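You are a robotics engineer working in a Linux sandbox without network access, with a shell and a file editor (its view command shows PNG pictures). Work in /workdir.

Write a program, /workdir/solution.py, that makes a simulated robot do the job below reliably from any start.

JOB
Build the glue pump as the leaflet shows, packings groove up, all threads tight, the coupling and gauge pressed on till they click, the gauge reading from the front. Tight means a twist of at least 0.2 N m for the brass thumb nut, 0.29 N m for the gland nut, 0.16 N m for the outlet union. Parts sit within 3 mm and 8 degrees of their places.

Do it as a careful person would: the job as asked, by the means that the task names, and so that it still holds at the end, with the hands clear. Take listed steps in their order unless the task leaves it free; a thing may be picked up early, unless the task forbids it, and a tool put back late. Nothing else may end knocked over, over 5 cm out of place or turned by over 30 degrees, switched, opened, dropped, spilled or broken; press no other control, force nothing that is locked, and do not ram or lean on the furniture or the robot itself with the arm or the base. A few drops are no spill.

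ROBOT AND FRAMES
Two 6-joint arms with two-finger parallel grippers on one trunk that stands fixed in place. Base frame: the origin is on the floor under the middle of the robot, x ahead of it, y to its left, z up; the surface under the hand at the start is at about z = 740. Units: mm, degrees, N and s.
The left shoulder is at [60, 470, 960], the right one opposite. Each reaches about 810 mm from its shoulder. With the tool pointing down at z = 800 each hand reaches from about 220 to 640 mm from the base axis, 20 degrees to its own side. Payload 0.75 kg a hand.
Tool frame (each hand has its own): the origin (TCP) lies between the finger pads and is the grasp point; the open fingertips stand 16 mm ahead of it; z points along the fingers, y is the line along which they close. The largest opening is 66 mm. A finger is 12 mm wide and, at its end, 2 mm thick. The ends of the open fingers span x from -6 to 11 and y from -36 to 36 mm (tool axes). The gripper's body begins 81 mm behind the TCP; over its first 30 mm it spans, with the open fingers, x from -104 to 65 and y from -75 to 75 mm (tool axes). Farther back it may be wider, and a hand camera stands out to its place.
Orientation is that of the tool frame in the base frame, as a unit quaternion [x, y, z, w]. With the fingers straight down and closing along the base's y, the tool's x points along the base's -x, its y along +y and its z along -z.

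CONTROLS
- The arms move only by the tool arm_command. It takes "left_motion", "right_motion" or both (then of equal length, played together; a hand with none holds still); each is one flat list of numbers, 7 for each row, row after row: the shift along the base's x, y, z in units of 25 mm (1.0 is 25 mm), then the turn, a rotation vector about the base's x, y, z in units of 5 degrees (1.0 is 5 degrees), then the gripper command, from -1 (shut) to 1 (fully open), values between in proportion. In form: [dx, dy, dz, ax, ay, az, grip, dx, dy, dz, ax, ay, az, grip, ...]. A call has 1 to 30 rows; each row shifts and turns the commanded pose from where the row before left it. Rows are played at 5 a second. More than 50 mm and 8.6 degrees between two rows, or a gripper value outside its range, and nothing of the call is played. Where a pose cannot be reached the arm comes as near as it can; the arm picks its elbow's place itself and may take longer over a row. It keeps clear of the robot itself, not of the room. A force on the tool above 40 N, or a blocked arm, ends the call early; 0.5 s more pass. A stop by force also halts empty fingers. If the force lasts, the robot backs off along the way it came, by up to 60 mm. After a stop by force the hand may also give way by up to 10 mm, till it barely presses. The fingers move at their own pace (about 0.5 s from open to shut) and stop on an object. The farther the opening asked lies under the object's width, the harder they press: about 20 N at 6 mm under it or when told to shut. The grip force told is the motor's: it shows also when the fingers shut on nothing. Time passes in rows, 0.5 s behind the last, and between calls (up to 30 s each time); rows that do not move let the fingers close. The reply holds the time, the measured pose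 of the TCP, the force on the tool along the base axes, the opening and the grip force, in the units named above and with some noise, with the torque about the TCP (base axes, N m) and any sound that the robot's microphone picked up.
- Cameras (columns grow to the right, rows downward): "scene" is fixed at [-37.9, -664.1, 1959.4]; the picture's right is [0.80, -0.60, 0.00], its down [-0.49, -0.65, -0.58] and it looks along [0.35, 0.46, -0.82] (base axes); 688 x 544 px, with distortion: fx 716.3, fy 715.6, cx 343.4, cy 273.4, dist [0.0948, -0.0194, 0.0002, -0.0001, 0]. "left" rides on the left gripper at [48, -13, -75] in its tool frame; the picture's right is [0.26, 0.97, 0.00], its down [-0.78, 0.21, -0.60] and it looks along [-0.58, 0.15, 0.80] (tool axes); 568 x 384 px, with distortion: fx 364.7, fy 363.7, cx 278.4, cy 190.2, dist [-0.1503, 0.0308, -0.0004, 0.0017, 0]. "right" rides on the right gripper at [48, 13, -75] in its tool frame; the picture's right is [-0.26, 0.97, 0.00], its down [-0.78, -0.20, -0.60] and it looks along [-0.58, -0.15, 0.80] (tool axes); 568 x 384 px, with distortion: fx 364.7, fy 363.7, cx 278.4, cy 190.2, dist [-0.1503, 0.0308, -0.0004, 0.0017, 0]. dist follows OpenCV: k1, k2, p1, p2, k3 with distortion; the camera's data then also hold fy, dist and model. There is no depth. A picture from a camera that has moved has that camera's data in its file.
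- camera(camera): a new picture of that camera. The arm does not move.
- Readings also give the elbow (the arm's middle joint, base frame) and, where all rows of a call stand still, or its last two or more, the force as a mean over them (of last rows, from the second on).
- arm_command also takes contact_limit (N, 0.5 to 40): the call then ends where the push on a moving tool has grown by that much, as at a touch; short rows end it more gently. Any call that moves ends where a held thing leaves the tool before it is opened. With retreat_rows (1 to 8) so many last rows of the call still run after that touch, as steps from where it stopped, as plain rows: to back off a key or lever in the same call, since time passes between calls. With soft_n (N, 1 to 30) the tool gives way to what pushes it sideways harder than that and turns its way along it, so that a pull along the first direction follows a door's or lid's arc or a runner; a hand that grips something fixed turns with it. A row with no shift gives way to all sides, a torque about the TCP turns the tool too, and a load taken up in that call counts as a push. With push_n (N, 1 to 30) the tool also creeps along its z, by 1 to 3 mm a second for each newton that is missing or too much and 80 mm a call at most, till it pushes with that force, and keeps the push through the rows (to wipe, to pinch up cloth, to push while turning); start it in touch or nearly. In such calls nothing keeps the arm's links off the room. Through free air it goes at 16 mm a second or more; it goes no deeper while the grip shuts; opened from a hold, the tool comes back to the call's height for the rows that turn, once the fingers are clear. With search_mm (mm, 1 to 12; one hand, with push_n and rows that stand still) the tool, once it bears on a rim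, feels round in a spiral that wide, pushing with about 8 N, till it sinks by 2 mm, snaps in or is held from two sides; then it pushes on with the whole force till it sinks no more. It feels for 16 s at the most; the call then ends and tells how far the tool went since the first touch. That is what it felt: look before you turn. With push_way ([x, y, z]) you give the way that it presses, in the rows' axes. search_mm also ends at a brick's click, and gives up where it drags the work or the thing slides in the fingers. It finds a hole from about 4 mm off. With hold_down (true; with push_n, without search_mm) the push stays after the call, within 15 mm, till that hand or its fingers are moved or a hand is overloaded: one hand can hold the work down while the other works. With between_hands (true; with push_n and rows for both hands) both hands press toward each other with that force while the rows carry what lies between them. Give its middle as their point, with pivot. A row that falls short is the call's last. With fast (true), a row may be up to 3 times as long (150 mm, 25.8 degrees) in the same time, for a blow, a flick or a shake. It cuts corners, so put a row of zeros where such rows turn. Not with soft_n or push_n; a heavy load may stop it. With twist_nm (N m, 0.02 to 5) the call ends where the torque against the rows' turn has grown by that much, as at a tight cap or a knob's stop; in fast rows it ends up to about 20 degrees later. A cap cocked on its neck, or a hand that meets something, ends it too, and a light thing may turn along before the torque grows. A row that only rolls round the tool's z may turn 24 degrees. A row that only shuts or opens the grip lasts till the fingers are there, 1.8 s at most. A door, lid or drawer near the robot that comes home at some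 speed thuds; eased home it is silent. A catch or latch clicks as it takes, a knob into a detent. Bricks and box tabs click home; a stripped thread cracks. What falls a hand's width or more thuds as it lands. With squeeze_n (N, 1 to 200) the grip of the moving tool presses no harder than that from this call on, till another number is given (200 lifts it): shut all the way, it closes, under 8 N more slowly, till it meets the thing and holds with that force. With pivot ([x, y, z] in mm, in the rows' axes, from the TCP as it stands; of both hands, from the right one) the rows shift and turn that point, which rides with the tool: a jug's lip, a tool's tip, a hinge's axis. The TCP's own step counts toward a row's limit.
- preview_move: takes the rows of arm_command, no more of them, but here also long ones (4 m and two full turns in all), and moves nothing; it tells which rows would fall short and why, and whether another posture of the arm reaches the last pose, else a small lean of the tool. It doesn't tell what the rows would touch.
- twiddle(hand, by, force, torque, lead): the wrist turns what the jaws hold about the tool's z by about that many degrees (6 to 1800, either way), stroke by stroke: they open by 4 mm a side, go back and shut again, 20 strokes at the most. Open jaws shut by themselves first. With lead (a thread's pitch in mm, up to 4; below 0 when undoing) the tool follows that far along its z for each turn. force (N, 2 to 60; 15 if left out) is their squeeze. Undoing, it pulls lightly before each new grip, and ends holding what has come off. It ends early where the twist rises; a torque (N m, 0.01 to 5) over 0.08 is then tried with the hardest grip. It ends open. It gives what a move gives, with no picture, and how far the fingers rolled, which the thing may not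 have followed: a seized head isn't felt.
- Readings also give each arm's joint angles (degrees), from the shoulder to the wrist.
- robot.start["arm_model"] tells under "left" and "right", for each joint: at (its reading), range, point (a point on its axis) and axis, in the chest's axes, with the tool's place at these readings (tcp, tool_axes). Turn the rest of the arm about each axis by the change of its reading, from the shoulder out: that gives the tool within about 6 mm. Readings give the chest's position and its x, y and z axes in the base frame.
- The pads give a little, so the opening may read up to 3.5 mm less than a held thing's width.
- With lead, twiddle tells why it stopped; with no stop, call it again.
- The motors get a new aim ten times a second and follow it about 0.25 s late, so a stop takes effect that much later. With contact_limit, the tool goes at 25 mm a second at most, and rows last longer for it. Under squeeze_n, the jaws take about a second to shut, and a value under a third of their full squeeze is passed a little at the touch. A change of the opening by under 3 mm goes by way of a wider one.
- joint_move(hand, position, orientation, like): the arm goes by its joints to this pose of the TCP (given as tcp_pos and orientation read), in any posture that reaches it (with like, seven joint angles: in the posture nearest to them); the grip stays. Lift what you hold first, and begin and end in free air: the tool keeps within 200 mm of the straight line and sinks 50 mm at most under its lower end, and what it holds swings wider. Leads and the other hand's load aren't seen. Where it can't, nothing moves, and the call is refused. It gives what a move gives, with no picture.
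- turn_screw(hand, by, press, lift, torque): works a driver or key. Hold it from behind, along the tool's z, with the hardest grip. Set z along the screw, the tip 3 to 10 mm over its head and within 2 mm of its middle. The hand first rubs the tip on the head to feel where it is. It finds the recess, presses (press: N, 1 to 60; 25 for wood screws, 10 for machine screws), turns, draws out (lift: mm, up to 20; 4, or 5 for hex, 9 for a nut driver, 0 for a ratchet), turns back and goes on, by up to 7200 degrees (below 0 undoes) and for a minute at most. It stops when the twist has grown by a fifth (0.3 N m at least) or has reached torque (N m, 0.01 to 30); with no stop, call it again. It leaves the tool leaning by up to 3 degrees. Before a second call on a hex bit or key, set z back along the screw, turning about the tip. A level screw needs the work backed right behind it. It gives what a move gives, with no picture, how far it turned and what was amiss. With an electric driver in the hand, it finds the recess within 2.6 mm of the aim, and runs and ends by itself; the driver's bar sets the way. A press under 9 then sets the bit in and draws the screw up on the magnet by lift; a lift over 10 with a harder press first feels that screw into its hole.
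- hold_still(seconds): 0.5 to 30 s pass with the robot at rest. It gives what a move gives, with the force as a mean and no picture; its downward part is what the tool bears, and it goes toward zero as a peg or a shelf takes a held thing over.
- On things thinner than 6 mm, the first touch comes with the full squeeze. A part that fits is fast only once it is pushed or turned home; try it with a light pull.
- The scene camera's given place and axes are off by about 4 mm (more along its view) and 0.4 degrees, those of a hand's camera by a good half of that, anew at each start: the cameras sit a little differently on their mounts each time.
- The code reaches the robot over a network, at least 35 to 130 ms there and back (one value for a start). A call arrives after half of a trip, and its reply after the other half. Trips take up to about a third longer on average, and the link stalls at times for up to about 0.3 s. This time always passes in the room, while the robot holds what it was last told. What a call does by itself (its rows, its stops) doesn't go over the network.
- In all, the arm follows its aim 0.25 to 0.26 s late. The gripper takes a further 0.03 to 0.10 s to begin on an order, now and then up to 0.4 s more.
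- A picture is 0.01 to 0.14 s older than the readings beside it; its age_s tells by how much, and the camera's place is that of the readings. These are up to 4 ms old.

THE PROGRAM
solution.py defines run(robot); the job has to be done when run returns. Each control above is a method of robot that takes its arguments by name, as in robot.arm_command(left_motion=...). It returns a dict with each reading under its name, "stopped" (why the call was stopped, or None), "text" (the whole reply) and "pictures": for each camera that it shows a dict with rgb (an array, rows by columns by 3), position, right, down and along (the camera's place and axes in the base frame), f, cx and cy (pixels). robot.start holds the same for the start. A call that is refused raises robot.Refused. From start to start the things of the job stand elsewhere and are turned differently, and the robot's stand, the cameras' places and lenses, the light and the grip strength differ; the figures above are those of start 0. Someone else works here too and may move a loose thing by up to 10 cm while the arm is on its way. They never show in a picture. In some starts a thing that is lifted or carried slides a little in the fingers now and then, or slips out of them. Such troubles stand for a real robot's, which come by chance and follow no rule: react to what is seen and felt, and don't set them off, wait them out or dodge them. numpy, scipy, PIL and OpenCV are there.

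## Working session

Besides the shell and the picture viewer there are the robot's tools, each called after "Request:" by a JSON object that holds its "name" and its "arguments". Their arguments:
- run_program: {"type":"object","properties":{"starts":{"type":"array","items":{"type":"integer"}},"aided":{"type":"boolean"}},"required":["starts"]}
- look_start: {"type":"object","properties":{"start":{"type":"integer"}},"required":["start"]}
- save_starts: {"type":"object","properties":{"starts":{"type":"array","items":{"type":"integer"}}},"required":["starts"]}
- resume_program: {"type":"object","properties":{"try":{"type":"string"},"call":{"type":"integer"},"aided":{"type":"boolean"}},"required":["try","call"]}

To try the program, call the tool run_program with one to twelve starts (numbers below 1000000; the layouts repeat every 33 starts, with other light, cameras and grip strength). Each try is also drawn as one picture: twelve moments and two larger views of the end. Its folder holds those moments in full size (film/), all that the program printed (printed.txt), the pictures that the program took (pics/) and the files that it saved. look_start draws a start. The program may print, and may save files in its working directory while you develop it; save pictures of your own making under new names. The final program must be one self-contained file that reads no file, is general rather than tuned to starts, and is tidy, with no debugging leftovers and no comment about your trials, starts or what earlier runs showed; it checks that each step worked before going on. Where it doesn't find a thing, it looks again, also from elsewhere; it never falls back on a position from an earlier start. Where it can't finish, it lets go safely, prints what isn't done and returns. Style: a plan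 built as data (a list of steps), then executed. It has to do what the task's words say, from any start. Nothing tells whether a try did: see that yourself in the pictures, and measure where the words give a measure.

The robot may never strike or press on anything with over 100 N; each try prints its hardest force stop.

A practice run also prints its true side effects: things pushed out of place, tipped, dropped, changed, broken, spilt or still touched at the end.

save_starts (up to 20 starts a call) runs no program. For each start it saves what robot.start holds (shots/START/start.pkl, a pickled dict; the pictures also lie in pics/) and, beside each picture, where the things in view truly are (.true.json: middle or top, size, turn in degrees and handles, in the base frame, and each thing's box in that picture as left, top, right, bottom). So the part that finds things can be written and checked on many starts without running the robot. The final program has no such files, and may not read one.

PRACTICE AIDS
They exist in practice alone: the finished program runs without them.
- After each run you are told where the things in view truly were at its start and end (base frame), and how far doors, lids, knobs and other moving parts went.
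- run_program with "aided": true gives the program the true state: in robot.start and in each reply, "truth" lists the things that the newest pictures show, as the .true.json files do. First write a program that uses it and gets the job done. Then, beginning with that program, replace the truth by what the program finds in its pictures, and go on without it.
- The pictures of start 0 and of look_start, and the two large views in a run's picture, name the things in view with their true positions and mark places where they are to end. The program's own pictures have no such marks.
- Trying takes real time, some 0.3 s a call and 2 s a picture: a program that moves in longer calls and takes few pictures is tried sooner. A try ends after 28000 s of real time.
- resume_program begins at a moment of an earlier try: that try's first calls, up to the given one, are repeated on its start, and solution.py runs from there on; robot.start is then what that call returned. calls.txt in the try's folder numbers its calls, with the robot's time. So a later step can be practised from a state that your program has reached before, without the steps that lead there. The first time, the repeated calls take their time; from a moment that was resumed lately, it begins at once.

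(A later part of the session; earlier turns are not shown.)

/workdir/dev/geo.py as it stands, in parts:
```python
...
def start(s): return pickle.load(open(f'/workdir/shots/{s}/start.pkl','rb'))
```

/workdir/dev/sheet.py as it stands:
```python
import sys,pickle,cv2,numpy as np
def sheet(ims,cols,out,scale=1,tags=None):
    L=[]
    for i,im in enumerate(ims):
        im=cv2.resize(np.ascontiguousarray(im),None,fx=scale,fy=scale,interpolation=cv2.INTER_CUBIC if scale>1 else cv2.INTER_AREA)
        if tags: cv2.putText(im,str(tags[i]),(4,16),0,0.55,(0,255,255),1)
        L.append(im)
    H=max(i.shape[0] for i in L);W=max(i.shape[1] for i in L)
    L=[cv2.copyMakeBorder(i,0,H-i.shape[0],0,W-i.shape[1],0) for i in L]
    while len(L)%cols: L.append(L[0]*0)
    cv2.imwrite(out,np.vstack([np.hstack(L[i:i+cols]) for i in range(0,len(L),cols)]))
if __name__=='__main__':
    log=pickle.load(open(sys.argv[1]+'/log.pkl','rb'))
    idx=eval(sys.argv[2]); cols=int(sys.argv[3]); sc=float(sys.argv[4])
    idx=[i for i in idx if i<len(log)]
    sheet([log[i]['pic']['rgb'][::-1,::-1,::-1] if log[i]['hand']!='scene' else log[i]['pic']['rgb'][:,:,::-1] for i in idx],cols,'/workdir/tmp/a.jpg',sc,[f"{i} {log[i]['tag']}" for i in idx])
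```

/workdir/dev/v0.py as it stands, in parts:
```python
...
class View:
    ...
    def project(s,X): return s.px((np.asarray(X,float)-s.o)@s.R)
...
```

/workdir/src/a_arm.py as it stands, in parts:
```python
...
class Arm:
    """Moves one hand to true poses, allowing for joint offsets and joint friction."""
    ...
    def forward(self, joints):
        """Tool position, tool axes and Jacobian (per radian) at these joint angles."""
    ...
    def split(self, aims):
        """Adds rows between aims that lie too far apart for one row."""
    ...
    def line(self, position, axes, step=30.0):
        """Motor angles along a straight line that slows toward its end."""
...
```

Request:
{"name": "run_program", "arguments": {"starts": [1,5,7], "aided": true}}

```text
start 1: the program ran to its end; ended at 165 s after 114 calls; force stops 1, the hardest at 40 N; side effects: none; picture: runs/013_start1/film.png
truly, at the start (base frame, mm): pump foot middle [445.0, 96.0, 800.0], turned -94.0 degrees; ceramic valve seat middle [612.0, 517.0, 748.0], turned -138.0 degrees; large steel ball middle [341.0, 28.0, 749.0], turned 107.0 degrees; brass ball cage middle [419.0, 498.0, 757.0], turned 162.0 degrees; pump cylinder middle [346.0, 573.0, 778.0], turned -11.0 degrees; orange gasket middle [405.0, 409.0, 744.0], turned -84.0 degrees; pump piston middle [301.0, 466.0, 790.0], turned 124.0 degrees; top casting middle [541.0, 354.0, 761.0], turned 40.0 degrees; support ring middle [384.0, -346.0, 744.0], turned -77.0 degrees; blue packing middle [556.0, 22.0, 744.0], turned -168.0 degrees; white packing middle [529.0, -264.0, 744.0], turned -90.0 degrees; blue packing middle [570.0, -149.0, 744.0], turned -72.0 degrees; small steel ball middle [287.0,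 301.0, 747.0], turned -24.0 degrees; brass thumb nut middle [601.0, 103.0, 747.0], turned 151.0 degrees; brass thumb nut middle [447.0, -164.0, 747.0], turned -149.0 degrees; brass thumb nut middle [296.0, -118.0, 747.0], turned 163.0 degrees
truly, at the end (base frame, mm): pump foot middle [445.0, 96.0, 800.0], turned -94.0 degrees; ceramic valve seat middle [612.0, 517.0, 748.0], turned -138.0 degrees; large steel ball middle [341.0, 28.0, 749.0], turned 107.0 degrees; brass ball cage middle [419.0, 498.0, 757.0], turned 162.0 degrees; pump cylinder middle [346.0, 573.0, 778.0], turned -11.0 degrees; orange gasket middle [405.0, 409.0, 744.0], turned -84.0 degrees; pump piston middle [301.0, 466.0, 790.0], turned 124.0 degrees; top casting middle [541.0, 354.0, 761.0], turned 40.0 degrees; support ring middle [384.0, -346.0, 744.0], turned -77.0 degrees; blue packing middle [556.0, 22.0, 744.0], turned -168.0 degrees; small steel ball middle [287.0, 301.0, 747.0], turned -24.0 degrees; brass thumb nut middle [601.0, 103.0, 747.0], turned 151.0 degrees; brass thumb nut middle [447.0, -164.0, 747.0], turned -149.0 degrees; red rod coupling middle [349.0, -246.0, 753.0], turned 175.0 degrees; outlet union middle [301.0, 125.0, 762.0], turned -76.0 degrees; pressure gauge middle [553.0, -320.0, 755.0], turned 167.0 degrees
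swing stopped in row 6 (left hand): the force on the tool passed its limit at 40 N (the readings are from after the stop); the commanded pose is now the measured one
330 -55 [-1.5 -0.3  2.2] [-0.3 -0.   0.4]
330 0 [-1.9 -0.1 -0.6] [-0.1  0.4  0.1]
330 -20 [-0.5  1.1  0.4] [ 0.2 -0.1  0. ]
330 0 [-0.6 -0.  -2.1] [ 0.   0.2 -0. ]
330 0 [-1.8  1.  -1.2] [ 0.2  0.6 -0. ]
330 -5 [ 1.1 -1.2  1.3] [-0.2 -0.2  0. ]
330 0 [-0.4 -0.7 -0.1] [-0.1 -0.1  0.1]
330 -3 [ 0.4 -0.7  1. ] [-0.2 -0.2  0.2]
330 25 [ 0.  -0.1 -3.1] [0.  0.2 0.2]
330 0 [ 0.5 -0.4 -0.9] [-0.1  0.1  0.2]
330 -20 [0.5 0.5 0.1] [-0.3 -0.2 -0.3]
330 0 [ 0.2  0.7 -0.4] [-0.2 -0.1 -0.2]
330 0 [-1.1  0.8 -1.6] [0.5 0.2 0.2]
450 -55 [ 1.4  1.3 -1.4] [ 0.3 -0.6 -0.3]
450 0 [-0.1  0.4 -1.5] [ 0.2 -0.3  0.1]
450 -20 [-0.  -0.3  1.3] [-0.  -0.   0.2]
450 0 [-0.  -0.3  0.9] [0.  0.  0.2]
450 0 [-0.  -0.2  0.6] [ 0.  -0.   0.2]
450 -5 [-0.2  0.1  0.8] [-0.1 -0.1  0.2]
450 0 [-0.8  0.6 -0.9] [ 0.1  0.2 -0.3]
450 -3 [ 0.8 -0.2 -0.9] [ 0.  -0.   0.4]
450 25 [-0.7  0.  -4.5] [ 0.1  0.7 -0.1]
450 0 [ 0.2 -1.4 -0.7] [ 0.   0.  -0.1]
450 -20 [0.9 1.2 1.3] [0.  0.1 0.3]
450 0 [0.1 0.4 0.3] [-0. -0. -0.]
450 0 [0.3 0.2 0. ] [-0.1 -0.1 -0. ]
540 -55 [-0.4  1.4 -7.4] [-0.3  0.3 -0.2]
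540 0 [-0.5  1.2 -6. ] [0.3 0.5 0.2]
540 -20 [ 0.  0. -2.] [ 0.1  0.2 -0. ]
540 0 [ 0.   0.1 -3.1] [ 0.1  0.1 -0.2]
540 0 [-0.4 -0.7 -1.2] [-0.   0.   0.2]
540 -5 [-0.4 -1.  -3.5] [-0.1  0.1  0.1]
540 0 [-0.7  0.5 -0.4] [ 0.1  0.1 -0.5]
540 -3 [-0.3  0.6 -0.6] [0.3 0.3 0.6]
540 25 [ 0.3 -0.9 -0.4] [-0.2  0.3 -0.3]
540 0 [-0.2 -1.4  1.2] [-0.3 -0.2 -0.3]
540 -20 [1.  1.7 0.3] [ 0.2 -0.2 -0.1]
540 0 [-1.3 -0.5 -2. ] [0.1 0.3 0.1]
540 0 [ 2.3 -0.2  2.4] [-0.2 -0.2  0.1]
600 -55 [ 0.1  2.  -0.8] [ 0.6 -0.3 -0.1]
600 0 [-0.6  1.4 -3.7] [ 0.4  0.3 -0.1]
600 -20 [0.8 1.1 0.9] [0.1 0.1 0.4]
600 0 [ 1.6 -1.8  3.6] [-0.3 -0.3  0.1]
600 0 [ 2.3 -0.4  4. ] [ 0.1 -0.5 -0.1]
600 -5 [ 1.   0.  -3.5] [ 0.1  0.1 -0.1]
600 0 [-0.4  0.1 -3.5] [ 0.2  0.5 -0.2]
600 -3 [ 1.7 -0.8  1.2] [-0.  -0.2 -0.2]
600 25 [ 1.2 -0.6  0.7] [ 0.2 -0.1  0.3]
600 0 [ 0.3 -0.9  1.9] [-0.1 -0.3 -0.2]
600 -20 [ 0.1 -0.7 -1.9] [-0.   0.2  0.3]
600 0 [-0.6  0.   1. ] [ 0.  -0.1  0.1]
600 0 [-0.3 -0.6  1.2] [-0.2 -0.2  0.1]
swing fell short
real 1798051798.7915223 1798051947.3895025 147.97408485412598 114

start 5: the program ran to its end; ended at 165 s after 114 calls; force stops 2, the hardest at 45 N; side effects: none; picture: runs/013_start5/film.png
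truly, at the start (base frame, mm): pump foot middle [564.0, 12.0, 800.0], turned -87.0 degrees; large steel ball middle [667.0, 86.0, 749.0], turned 57.0 degrees; brass ball cage middle [646.0, 414.0, 757.0], turned -163.0 degrees; pump cylinder middle [476.0, 552.0, 778.0], turned 73.0 degrees; orange gasket middle [439.0, 130.0, 744.0], turned 111.0 degrees; pump piston middle [446.0, 342.0, 790.0], turned 94.0 degrees; top casting middle [631.0, 234.0, 761.0], turned -3.0 degrees; support ring middle [422.0, 43.0, 744.0], turned 162.0 degrees; blue packing middle [537.0, -171.0, 744.0], turned -120.0 degrees; white packing middle [604.0, -263.0, 744.0], turned -8.0 degrees; blue packing middle [554.0, -278.0, 744.0], turned -63.0 degrees; small steel ball middle [403.0, -67.0, 747.0], turned -18.0 degrees; brass thumb nut middle [675.0, -128.0, 747.0], turned -173.0 degrees; brass thumb nut middle [411.0, -110.0, 747.0], turned 88.0 degrees; brass thumb nut middle [598.0, -410.0, 747.0], turned -157.0 degrees; gland nut middle [424.0, -246.0, 751.0], turned 134.0 degrees
truly, at the end (base frame, mm): pump foot middle [564.0, 12.0, 800.0], turned -87.0 degrees; ceramic valve seat middle [534.0, 442.0, 748.0], turned -101.0 degrees; large steel ball middle [667.0, 86.0, 749.0], turned 57.0 degrees; brass ball cage middle [646.0, 414.0, 757.0], turned -163.0 degrees; pump cylinder middle [476.0, 552.0, 778.0], turned 73.0 degrees; orange gasket middle [439.0, 130.0, 744.0], turned 111.0 degrees; pump piston middle [446.0, 342.0, 790.0], turned 94.0 degrees; top casting middle [631.0, 234.0, 761.0], turned -3.0 degrees; support ring middle [422.0, 43.0, 744.0], turned 162.0 degrees; white packing middle [604.0, -263.0, 744.0], turned -8.0 degrees; small steel ball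 middle [403.0, -67.0, 747.0], turned -18.0 degrees; brass thumb nut middle [411.0, -110.0, 747.0], turned 88.0 degrees; brass thumb nut middle [598.0, -410.0, 747.0], turned -157.0 degrees; gland nut middle [424.0, -246.0, 751.0], turned 134.0 degrees; red rod coupling middle [405.0, -334.0, 753.0], turned 56.0 degrees; pressure gauge middle [680.0, -275.0, 755.0], turned 51.0 degrees
swing stopped in row 15 (left hand): the force on the tool passed its limit at 40 N (the readings are from after the stop); the commanded pose is now the measured one
swing stopped in row 3 (left hand): the force on the tool passed its limit at 45 N (the readings are from after the stop); the commanded pose is now the measured one
330 -55 [-1.6 -1.5  1.4] [-0.7 -0.4 -0.3]
330 0 [-1.2  0.6 -1.2] [0.2 0.4 0.4]
330 -20 [ 0.5 -0.4 -1.1] [-0.  -0.  -0.1]
330 0 [-1.2  0.6 -1.1] [0.2 0.4 0.2]
330 0 [ 1.   0.8 -0.8] [ 0.1 -0.1  0.2]
330 -5 [-0.3 -1.1 -0.6] [-0.2  0.2 -0.2]
330 0 [-0.5 -0.8 -0.5] [-0.2  0.2 -0.2]
330 -3 [ 0.8  0.6 -0.4] [ 0.1 -0.3  0.2]
330 25 [ 0.9 -0.6 -2.3] [ 0.1  0.2 -0.2]
330 0 [ 0.4 -1.4  0.1] [-0.3  0.1 -0.1]
330 -20 [-0.2  1.3  0.3] [ 0.2  0.  -0.3]
330 0 [-0.4  0.7 -1.1] [0.  0.  0.2]
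330 0 [-0.9  0.3 -1.5] [-0.1  0.2 -0.1]
450 -55 [-0.7  0.3 -1.3] [ 0.3  0.3 -0.2]
450 0 [ 0.7  1.8 -2.1] [0.  0.2 0.2]
450 -20 [0.8 0.9 0.9] [-0.2 -0.2  0.2]
450 0 [ 0.8 -0.3  0.4] [-0.   0.1  0.2]
450 0 [ 0.6 -0.3 -0.9] [0.  0.  0.1]
450 -5 [-0.8 -1.7  0.8] [-0.  -0.1 -0.1]
450 0 [-0.7 -1.1  0.1] [-0.  -0.1 -0.4]
450 -3 [-0.9  0.  -1.5] [0.1 0.1 0. ]
450 25 [ 1.3  0.1 -3.3] [0.2 0.2 0.1]
450 0 [-0.3 -1.3 -0.9] [ 0.2  0.1 -0.2]
450 -20 [-0.9 -0.4  0.5] [-0.2 -0.  -0. ]
450 0 [-0.1  0.  -1.9] [-0.1  0.2  0.1]
450 0 [ 0.2 -0.5 -0.3] [0.1 0.1 0.1]
540 -55 [ 1.3  1.7 -7.6] [0.2 0.5 0. ]
540 0 [-1.4 -1.1 -3.7] [ 0.4  0.3 -0.1]
540 -20 [-0.4  1.1 -2.6] [0.3 0.3 0.2]
540 0 [-0.2  0.4 -1.6] [-0.  0.  0.]
540 0 [0.1 0.2 1.7] [-0.   0.  -0.1]
540 -5 [-0.8  1.  -4.5] [ 0.2  0.3 -0.1]
540 0 [ 0.5 -0.5  0.4] [-0.1 -0.2 -0.1]
540 -3 [-2.1 -0.6  0.1] [ 0.   0.1 -0.2]
540 25 [-0.4  0.6 -0.7] [0.3 0.  0.3]
540 0 [-0.2  1.1  0.7] [ 0.2 -0.   0.3]
540 -20 [-0.1  4.1 -1.3] [-0.1  0.3  0.2]
540 0 [-0.3  2.6 -2.8] [-0.1  0.3  0.1]
540 0 [ 0.   1.  -2.4] [-0.1  0.2  0.1]
600 -55 [-0.1 -1.4 -2.5] [ 0.2 -0.2 -0.1]
600 0 [ 0.8 -1.2  5.5] [ 0.  -0.2 -0.1]
600 -20 [ 0.9 -0.1 -2.2] [ 0.2  0.2 -0.1]
600 0 [ 1.2 -0.2 -4.2] [-0.   0.1  0.4]
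600 0 [ 0.9  0.1 -1.6] [-0.  -0.1  0.2]
600 -5 [0.9 0.2 3.5] [ 0.1 -0.1  0.2]
600 0 [-0.  -0.2 -1.7] [ 0.1 -0.   0.2]
600 -3 [-0.8 -0.1 -0.9] [0.1 0.1 0.2]
600 25 [-1.3  0.8 -1.5] [-0.   0.3 -0.1]
600 0 [-1.1 -0.5 -0.3] [ 0.5 -0.  -0.2]
600 -20 [-0.9  0.2 -0.4] [-0.   0.1 -0. ]
600 0 [-0.3  1.  -0.6] [ 0.1 -0.   0.2]
600 0 [-0.3  1.1 -0.7] [0.1 0.  0.2]
swing fell short
real 1798051798.9001532 1798051951.4721339 151.97763562202454 114

start 7: the program ran to its end; ended at 172 s after 114 calls; force stops 1, the hardest at 40 N; side effects: none; picture: runs/013_start7/film.png
truly, at the start (base frame, mm): pump foot middle [414.0, 86.0, 800.0], turned -95.0 degrees; ceramic valve seat middle [273.0, 104.0, 748.0], turned 77.0 degrees; brass ball cage middle [564.0, 263.0, 757.0], turned 104.0 degrees; pump cylinder middle [258.0, 175.0, 778.0], turned 77.0 degrees; orange gasket middle [473.0, 315.0, 744.0], turned 177.0 degrees; pump piston middle [566.0, 192.0, 790.0], turned 19.0 degrees; top casting middle [353.0, 440.0, 761.0], turned 73.0 degrees; blue packing middle [353.0, -112.0, 744.0], turned -86.0 degrees; white packing middle [316.0, -229.0, 744.0], turned 79.0 degrees; blue packing middle [506.0, -83.0, 744.0], turned -68.0 degrees; small steel ball middle [247.0, 332.0, 747.0], turned 150.0 degrees; brass thumb nut middle [513.0, -269.0, 747.0], turned -75.0 degrees; brass thumb nut middle [491.0, -328.0, 747.0], turned -142.0 degrees; brass thumb nut middle [593.0, 7.0, 747.0], turned -145.0 degrees; gland nut middle [252.0, -269.0, 751.0], turned 177.0 degrees; red rod coupling middle [355.0, -333.0, 753.0], turned 106.0 degrees
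truly, at the end (base frame, mm): pump foot middle [414.0, 86.0, 800.0], turned -95.0 degrees; ceramic valve seat middle [273.0, 104.0, 748.0], turned 77.0 degrees; brass ball cage middle [564.0, 263.0, 757.0], turned 104.0 degrees; pump cylinder middle [258.0, 175.0, 778.0], turned 77.0 degrees; orange gasket middle [473.0, 315.0, 744.0], turned 177.0 degrees; pump piston middle [566.0, 192.0, 790.0], turned 19.0 degrees; top casting middle [353.0, 440.0, 761.0], turned 73.0 degrees; blue packing middle [506.0, -83.0, 744.0], turned -68.0 degrees; small steel ball middle [247.0, 332.0, 747.0], turned 150.0 degrees; brass thumb nut middle [491.0, -328.0, 747.0], turned -142.0 degrees; brass thumb nut middle [593.0, 7.0, 747.0], turned -145.0 degrees; gland nut middle [252.0, -269.0, 751.0], turned 177.0 degrees; red rod coupling middle [355.0, -333.0, 753.0], turned 106.0 degrees; outlet union middle [462.0, -192.0, 762.0], turned -57.0 degrees; ball holder middle [317.0, 305.0, 746.0], turned -90.0 degrees
swing stopped in row 4 (left hand): the force on the tool passed its limit at 40 N (the readings are from after the stop); the commanded pose is now the measured one
330 -55 [-0.6  2.9 -1.9] [ 0.1 -0.1  0.5]
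330 0 [-2.2  1.1 -0.7] [-0.1  0.4 -0.1]
330 -20 [-1.1  0.  -0.8] [ 0.2 -0.  -0.3]
330 0 [ 0.6  0.1 -0. ] [0.2 0.  0. ]
330 0 [-0.3  0.7 -1. ] [-0.2  0.1  0. ]
330 -5 [-0.9  0.8 -0.1] [ 0.1 -0.2  0.1]
330 0 [-1.3  1.  -0.8] [ 0.2  0.1 -0. ]
330 -3 [1.5 0.  1. ] [-0.4 -0.3 -0. ]
330 25 [ 0.5 -0.8  0.1] [-0.3  0.  -0. ]
330 0 [-0.6  0.2  1.3] [ 0.1 -0.1 -0.1]
330 -20 [-1.   0.5  0.8] [ 0.2 -0.  -0.1]
330 0 [-0.2 -0.4 -1. ] [-0.2  0.2 -0. ]
330 0 [ 0.4 -0.   0.6] [ 0.2 -0.1 -0. ]
450 -55 [-1.3  1.1  0.4] [-0.   0.1 -0.1]
450 0 [-0.3  0.6 -1.9] [0.6 0.2 0.4]
450 -20 [ 0.8 -0.2  1.2] [ 0.2 -0.4  0.4]
450 0 [-0.  -0.7  0.4] [-0.  -0.1 -0.1]
450 0 [-0.7 -0.3 -0.6] [-0.   0.1 -0.1]
450 -5 [0.2 0.1 1.7] [-0.1 -0.2  0. ]
450 0 [-0.   0.4 -0.8] [ 0.   0.2 -0.3]
450 -3 [ 0.5 -0.1  1. ] [-0.  -0.   0.2]
450 25 [-0.7  0.2 -4. ] [ 0.5  0.9 -0.5]
450 0 [ 0.1 -0.5  0. ] [ 0.2  0.3 -0.1]
450 -20 [ 0.2 -0.1  1. ] [-0.1 -0.2  0.1]
450 0 [ 0.1  0.  -0.3] [ 0.  -0.   0.1]
450 0 [-0.9  0.6 -0.5] [ 0.2  0.2 -0.3]
540 -55 [-0.2  0.7 -9. ] [-0.2 -0.  -0.3]
540 0 [-1.1  1.3 -7.8] [0.  0.4 0.2]
540 -20 [-0.6  0.2 -3.8] [-0.2 -0.1  0.1]
540 0 [-1.2 -0.1 -5.6] [ 0.1  0.3 -0. ]
540 0 [-0.2 -0.9  0.6] [ 0.   0.3 -0.4]
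540 -5 [2.1 1.3 3.7] [-0.1 -0.8 -0.1]
540 0 [-0.4 -1.8  0.9] [-0.5 -0.2  0.4]
540 -3 [-0.2  1.  -1.6] [ 0.   0.1 -0.1]
540 25 [-1.9  1.9 -2.3] [ 0.3  0.2 -0.2]
540 0 [-1.8  0.5 -2.3] [-0.   0.4  0.2]
540 -20 [ 0.5 -0.8 -0.4] [-0.3 -0.1 -0. ]
540 0 [ 0.5  0.7 -2. ] [ 0.3 -0.1 -0.1]
540 0 [ 0.1 -0.7  2.7] [-0.3 -0.3 -0. ]
600 -55 [-0.4  1.  -1.8] [0.2 0.  0.3]
600 0 [-0.7  1.1 -2. ] [0.5 0.4 0.2]
600 -20 [0.2 0.9 0.2] [ 0.2 -0.   0.3]
600 0 [ 0.5  0.5 -2.7] [ 0.2 -0.  -0.1]
600 0 [-0.6 -0.4  0.7] [-0.1  0.   0. ]
600 -5 [ 0.3  1.1 -3.4] [ 0.2 -0.2  0. ]
600 0 [-0.9  0.6 -4.3] [0.1 0.3 0. ]
600 -3 [ 1.5 -0.4  0.6] [-0.3 -0.3  0.4]
600 25 [-0.1  0.1  0.8] [ 0.3 -0.  -0.1]
600 0 [-1.  -0.8  1.8] [-0.   0.1 -0.2]
600 -20 [ 0.1  0.4 -1. ] [0.  0.2 0. ]
600 0 [-0.1  0.5  0.3] [-0.2 -0.2  0.1]
600 0 [-0.2  0.2  0.5] [ 0.2 -0.3 -0.2]
swing fell short
real 1798051797.8241985 1798051951.1892517 152.7422275543213 114
```

```bash
cd /workdir; cat > tmp/fr.py <<'EOF'
import sys,pickle,glob; sys.path[:0]=['dev','src']
from a_arm import *
np.set_printoptions(suppress=True,precision=2,linewidth=170)
class R: pass
im=np.full((900,1800,3),255,np.uint8)
for ci,f in enumerate(sorted(glob.glob('runs/013*/log.pkl'))):
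    st,log,D=pickle.load(open(f,'rb')); r=R(); r.start=st; A={h:Arm(r,h,np.zeros(12)) for h in('left','right')}
    for n,t,kw,rep in log:
        if rep.get('stopped') or 'short' in rep['text']: print(n,rep['stopped'],rep['left_joint angles'],rep['right_joint angles'],[l for l in rep['text'].split('\n') if 'short' in l])
    for d in D:
        if abs(d['goal']-d['q']).max()>3: print(d['h'],d['tag'],d['q0'],d['goal'],d['q'])
        a=A[d['h']]; p,Rt,J=a.forward(d['q']); w=p-200*Rt[:,2]; g=np.hypot(*(w-a.shoulder)[:2])
        for j in range(6):
            mv=d['q'][j]-d['q0'][j]
            if d['way'][j]==0 or abs(mv)<.08: continue
            lag=d['aim'][j]-d['q'][j]; x=(j%3)*600+int(g-50); y=(j//3)*450+225-int(np.clip(lag*(90 if j in(1,2) else 250),-220,220))
            cv2.circle(im,(x,y),4 if d['tag'] in('swing','park','up') else 2,(0,0,255) if d['way'][j]>0 else (255,0,0),-1 if d['h']=='left' else 1)
for j in range(6):
    for k in(-2,-1,0,1,2): y=(j//3)*450+225-int(k*(90 if j in(1,2) else 125)); cv2.line(im,((j%3)*600,y),((j%3)*600+560,y),(200,200,200) if k else (0,0,0))
cv2.imwrite('tmp/a.png',im)
EOF
python3 tmp/fr.py
```

```text
arm_command stopped in row 6 (left hand): the force on the tool passed its limit at 40 N (the readings are from after the stop); the commanded pose is now the measured one [-24.0, 11.2, 0.0, 89.4, 1.0, 95.1, -32.3] [-0.3, -15.5, 0.0, 108.0, 0.5, 87.2, -0.4] []
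arm_command None [0.2, -16.5, 0.0, 108.3, -0.3, 86.5, 0.4] [38.2, 26.1, 0.0, 70.8, -0.8, 81.0, 175.3] ['right hand out of reach, approached as far as the arm can: row 3 (row 3: joint 6 at its end (1 is at the shoulder); short by 4.0 mm and 6.0 degrees)']
left swing [-24.96  -2.37  96.64   0.33 105.7  -25.2 ] [-24.98  14.57  87.45  -0.02  93.   -35.03] [-24.    11.12  89.42   1.    95.16 -32.3 ]
right swing [ 25.08  24.36  73.35  -0.11  77.61 -44.9 ] [ 45.    27.58  68.87  -0.04  83.57 294.97] [ 38.21  26.13  70.81  -0.8   80.99 175.3 ]
arm_command stopped in row 15 (left hand): the force on the tool passed its limit at 40 N (the readings are from after the stop); the commanded pose is now the measured one [-20.8, -2.2, 0.0, 95.8, 2.4, 105.8, -27.5] [-1.1, -15.0, 0.0, 107.8, 0.7, 87.1, -1.5] []
arm_command stopped in row 3 (left hand): the force on the tool passed its limit at 45 N (the readings are from after the stop); the commanded pose is now the measured one [-20.1, 0.1, 0.0, 93.9, 3.1, 103.7, -23.5] [-1.2, -15.0, 0.0, 107.8, 0.7, 87.1, -1.5] []
arm_command None [0.1, -16.1, 0.0, 107.3, -0.1, 87.5, 0.1] [38.4, 25.9, 0.0, 71.6, -1.2, 80.6, 175.3] ['right hand out of reach, approached as far as the arm can: row 3 (row 3: joint 6 at its end (1 is at the shoulder); short by 4.0 mm and 6.0 degrees)']
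left swing [35.46 14.34 81.03 -0.02 85.3  35.4 ] [-24.98  -1.86  97.4   -0.02 104.5  -25.04] [-20.81  -2.24  95.76   2.39 105.81 -27.5 ]
left swing [-20.81  -2.24  95.76   2.39 105.81 -27.5 ] [-24.98  14.61  87.36  -0.03  93.07 -35.04] [-20.15   0.07  93.9    3.07 103.72 -23.5 ]
right swing [ 24.81  23.89  74.12  -0.1   77.52 -45.6 ] [ 45.    27.61  68.77  -0.04  83.63 294.96] [ 38.36  25.85  71.55  -1.22  80.59 175.3 ]
arm_command stopped in row 4 (left hand): the force on the tool passed its limit at 40 N (the readings are from after the stop); the commanded pose is now the measured one [-24.2, 7.9, 0.0, 91.2, 0.8, 99.1, -29.5] [-0.3, -15.3, 0.0, 108.1, 0.5, 87.0, -0.7] []
arm_command None [-0.5, -15.1, 0.0, 105.9, 0.3, 87.7, -0.5] [38.0, 26.1, 0.0, 70.7, -0.7, 81.2, 174.4] ['right hand out of reach, approached as far as the arm can: row 3 (row 3: joint 6 at its end (1 is at the shoulder); short by 4.0 mm and 6.0 degrees)']
left swing [-25.18  -1.71  96.17   0.31 105.79 -25.4 ] [-24.98  14.65  87.35  -0.02  93.03 -35.03] [-24.2    7.93  91.18   0.8   99.07 -29.5 ]
left park [30.06 41.03 44.49 -0.11 77.07 -0.1 ] [  0.   -14.72 109.62  -0.    85.15  -0.05] [ -0.39 -14.55 105.53   0.31  87.59  -0.5 ]
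right swing [ 25.04  23.92  73.88  -0.08  77.27 -45.3 ] [ 45.    27.63  68.78  -0.04  83.61 294.96] [ 38.    26.16  70.71  -0.7   81.18 174.4 ]
```

View /workdir/tmp/a.png

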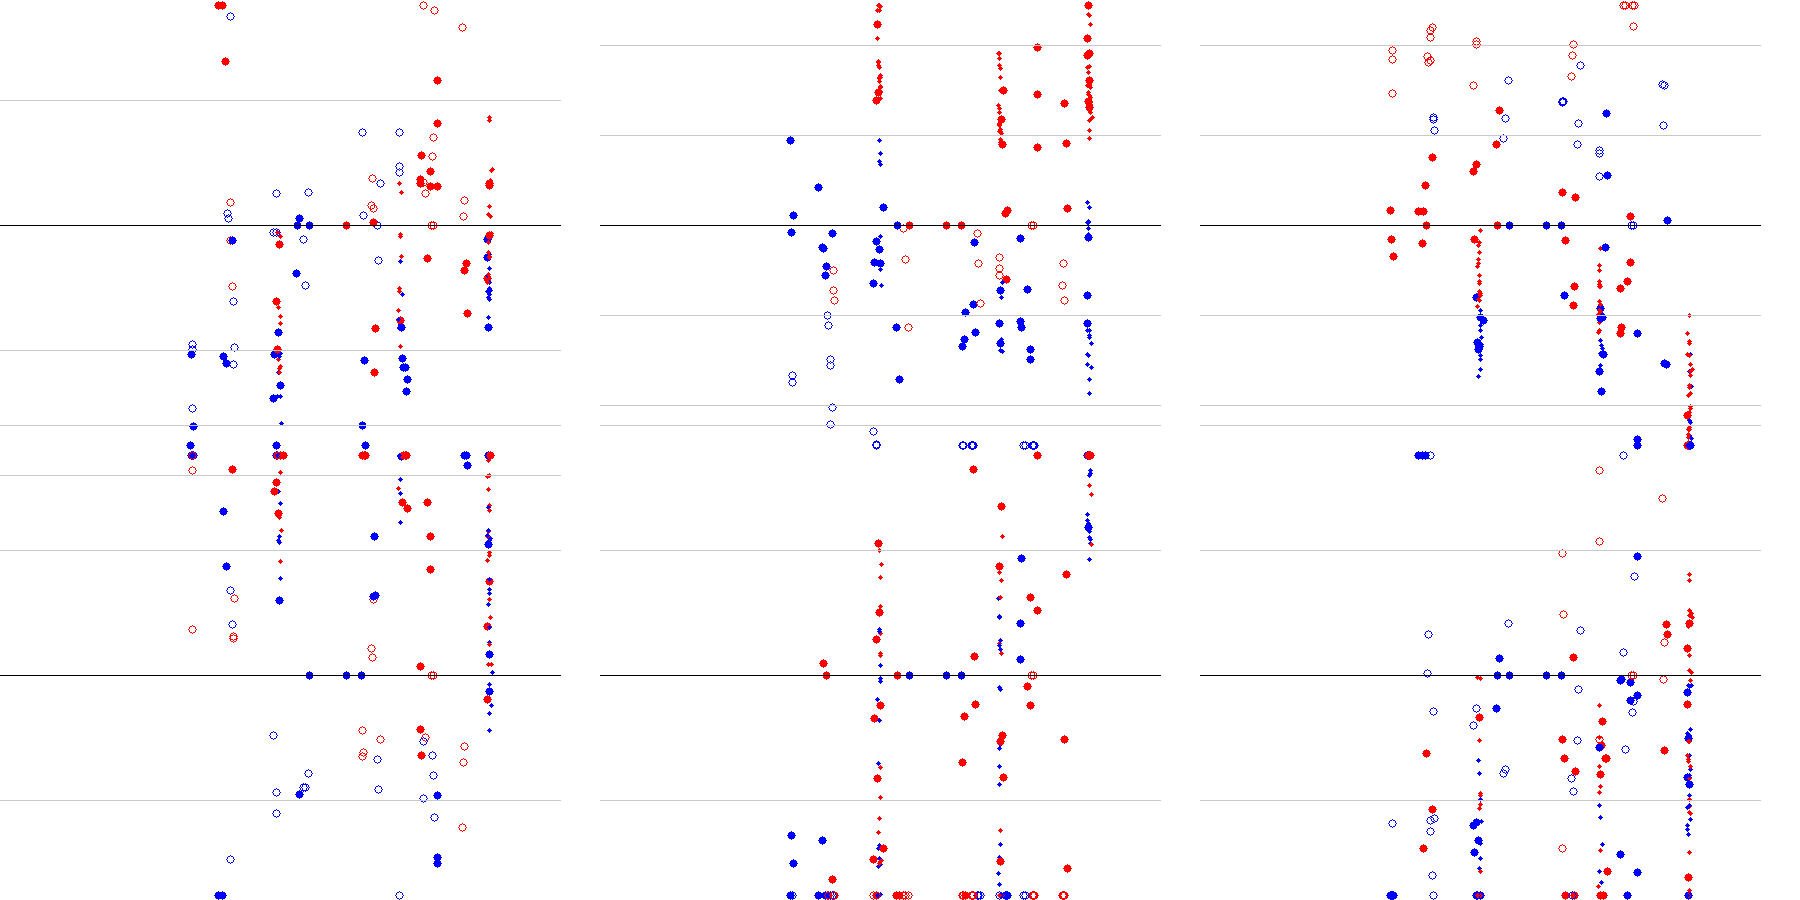

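```bash
cd /workdir; cat > dev/pics.py <<'EOF'
import sys,pickle,glob; sys.path[:0]=['/workdir/dev']
from sheet import sheet
def pics(run):
    st,log,D=pickle.load(open(glob.glob(f'/workdir/runs/{run}*/log.pkl')[0],'rb'))
    return [(kw['camera'],t,r) for n,t,kw,r in log if n=='camera']
if __name__=='__main__':
    P=pics(sys.argv[1]); idx=[i for i in eval(sys.argv[2]) if i<len(P)]
    sheet([P[i][2]['pictures'][P[i][0]]['rgb'][::(1 if P[i][0]=='scene' else -1),::(1 if P[i][0]=='scene' else -1),::-1] for i in idx],int(sys.argv[3]),'/workdir/tmp/a.jpg',float(sys.argv[4]),[f'{i} {P[i][1]}' for i in idx])
EOF
python3 dev/pics.py 013_start5 "list(range(0,11))+[24]" 4 0.8; ls runs/013_start5/film
```

```text
00_0s.png
01_13s.png
02_33s.png
03_46s.png
04_57s.png
05_73s.png
06_85s.png
07_104s.png
08_117s.png
09_132s.png
10_160s.png
11_165s.png
```

View /workdir/tmp/a.jpg

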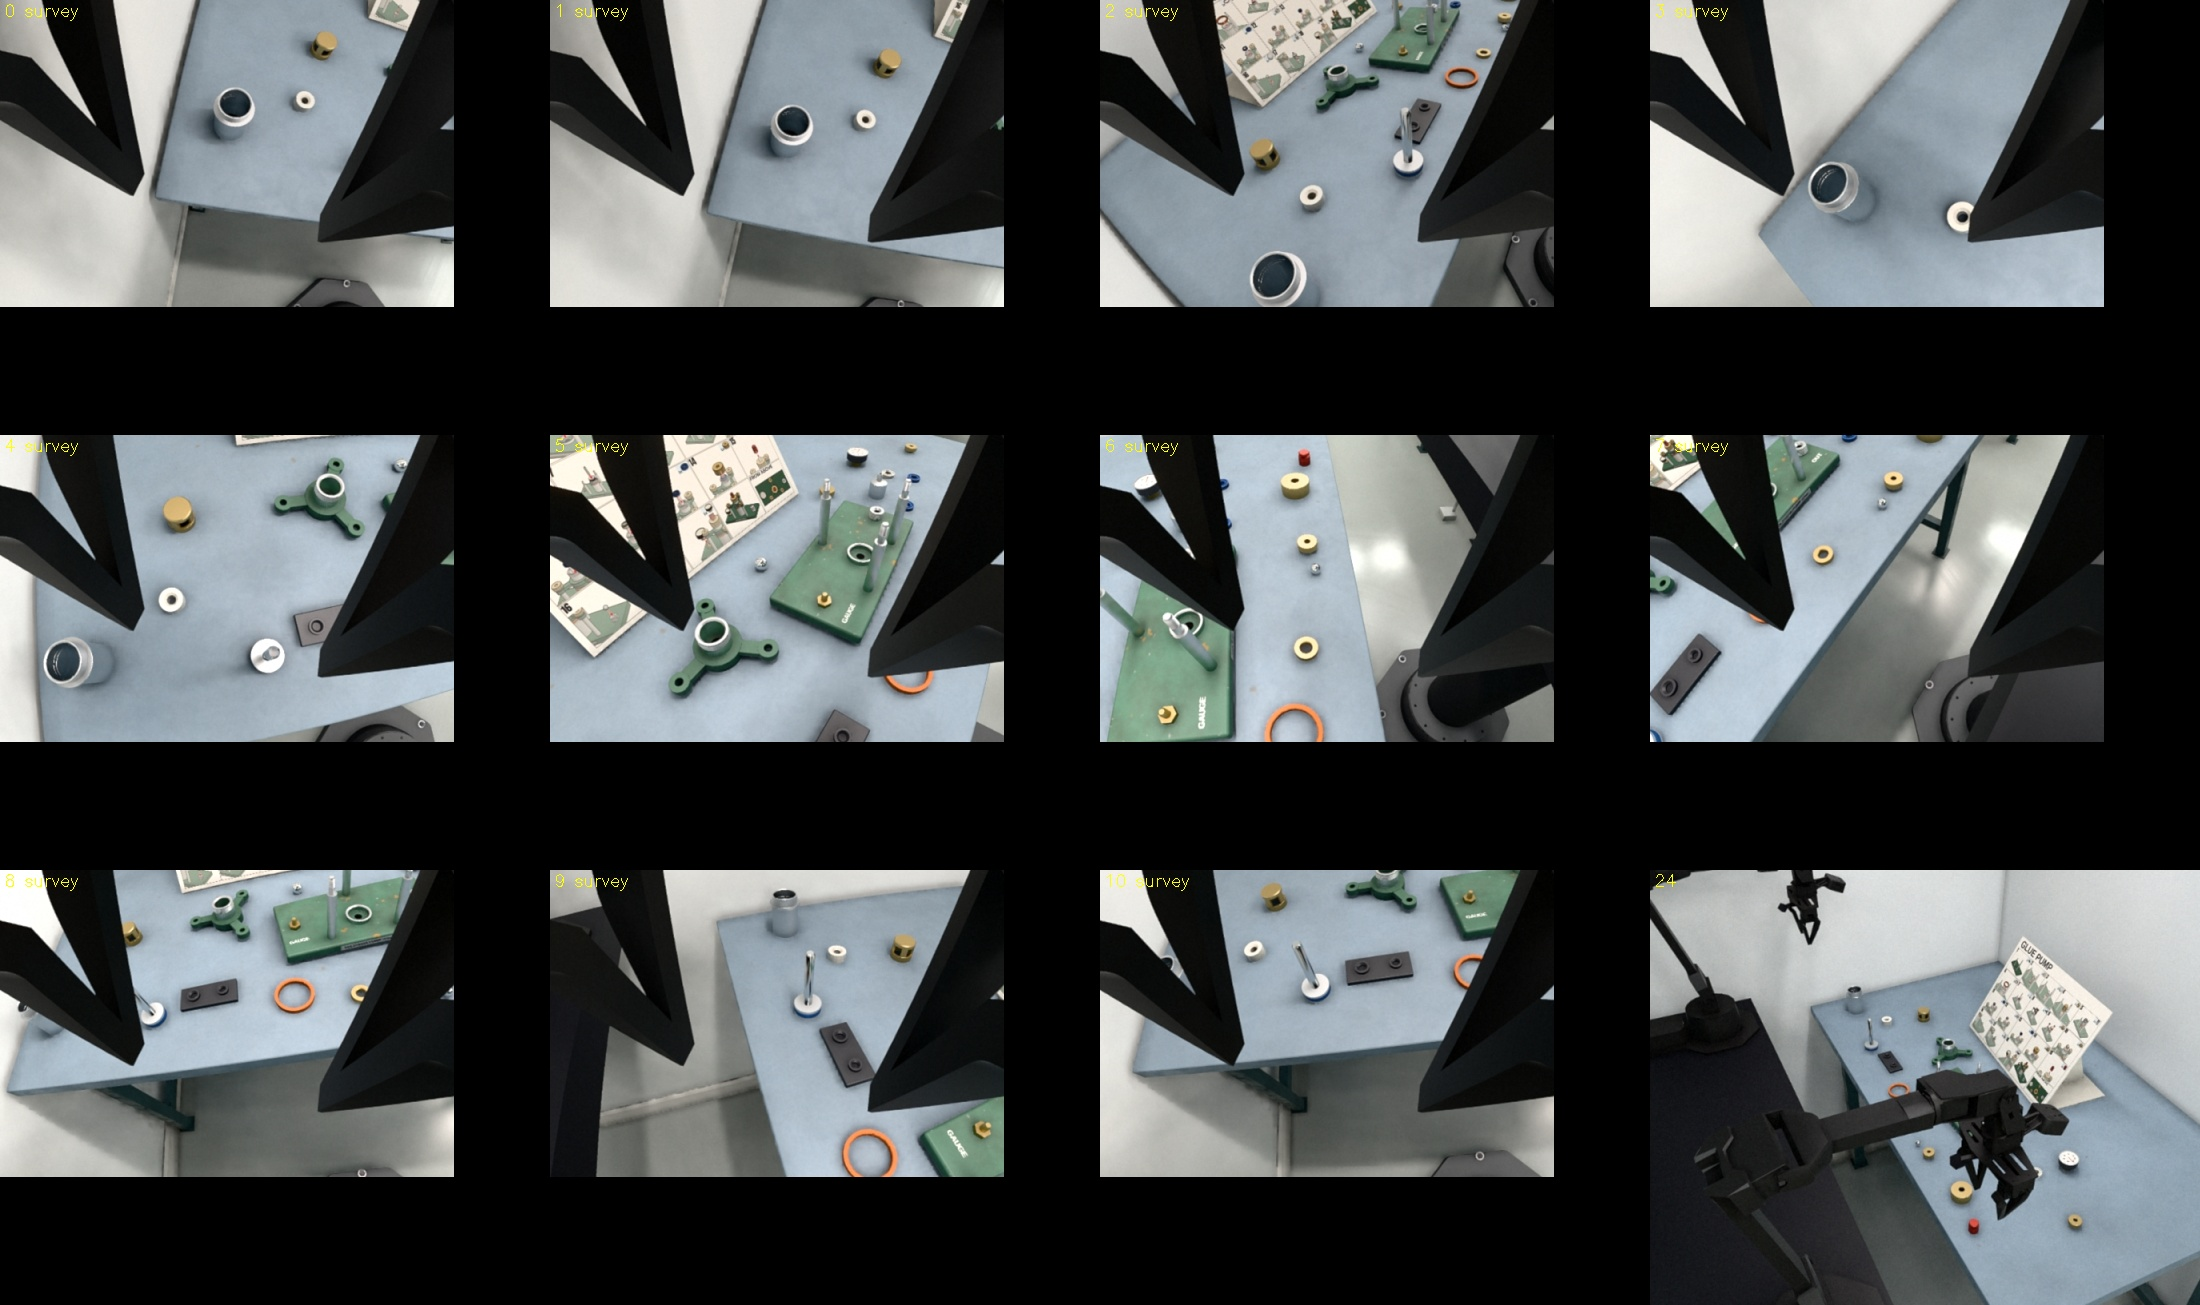

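View /workdir/runs/013_start5/film.png

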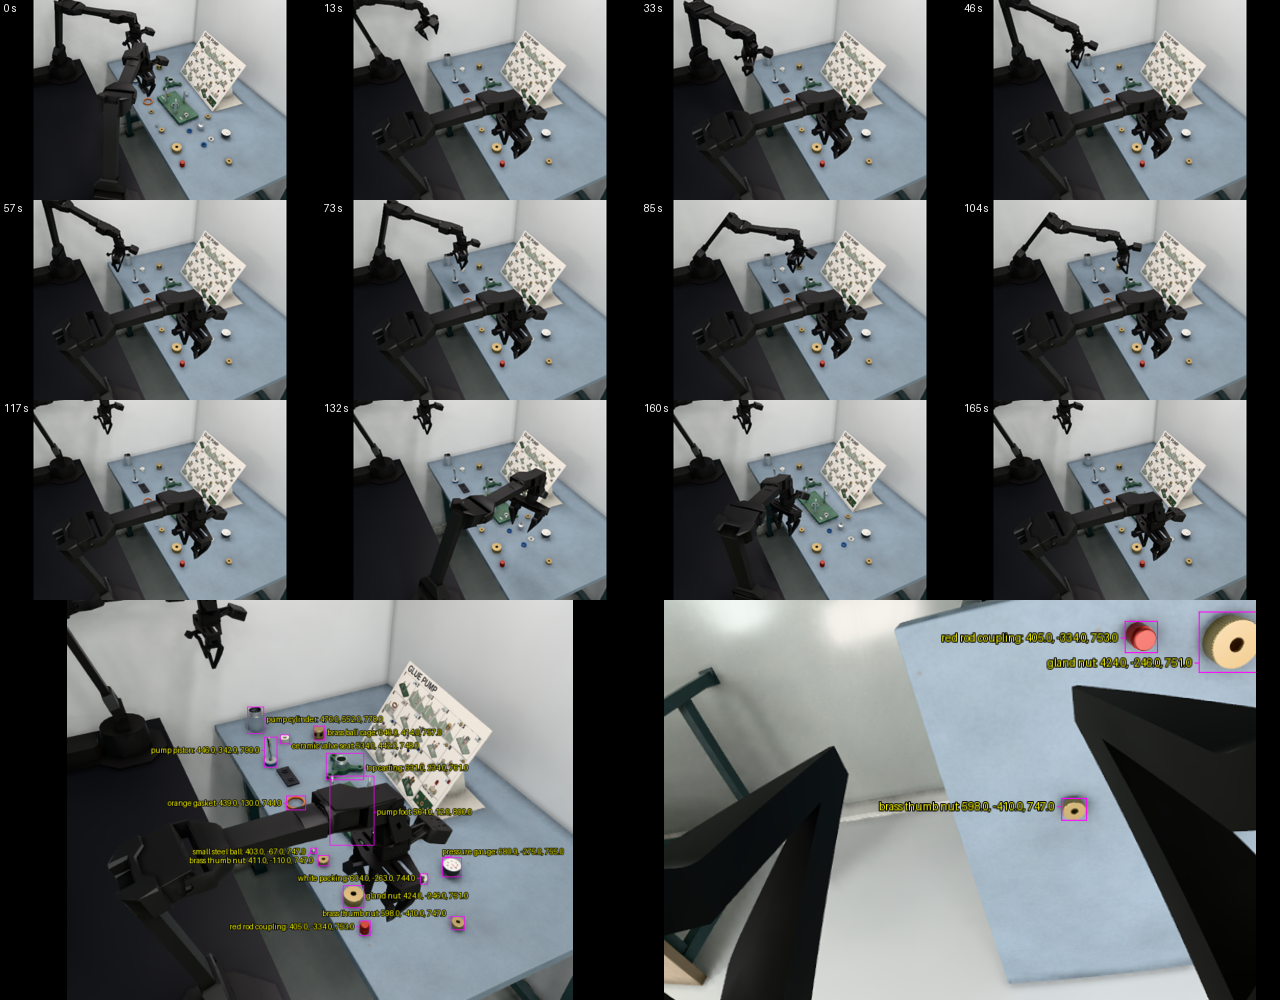

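```bash
cd /workdir; cat > tmp/walls.py <<'EOF'
import sys; sys.path[:0]=['dev']
from v0 import *; from geo import start; from sheet import sheet
ims=[]
for s in range(33):
    st=start(s); v=View(st['pictures']['scene'])
    y,x=np.meshgrid(np.arange(900,-800,-5),np.arange(1100,100,-5)); P=np.stack([x,y,0*x+740],-1)
    im=cv2.remap(v.rgb[:,:,::-1].copy(),v.project(P).astype(np.float32),None,cv2.INTER_LINEAR)
    for yy in(600,500,-500,0): cv2.line(im,(int((900-yy)/5),0),(int((900-yy)/5),200),(0,0,255) if yy else (0,255,0),1)
    for xx in(600,700,300): cv2.line(im,(0,int((1100-xx)/5)),(340,int((1100-xx)/5)),(0,255,255),1)
    ims.append(im)
sheet(ims,6,'tmp/a.jpg',.95,list(range(33)))
EOF
python3 tmp/walls.py
```

```text
(no output)
```

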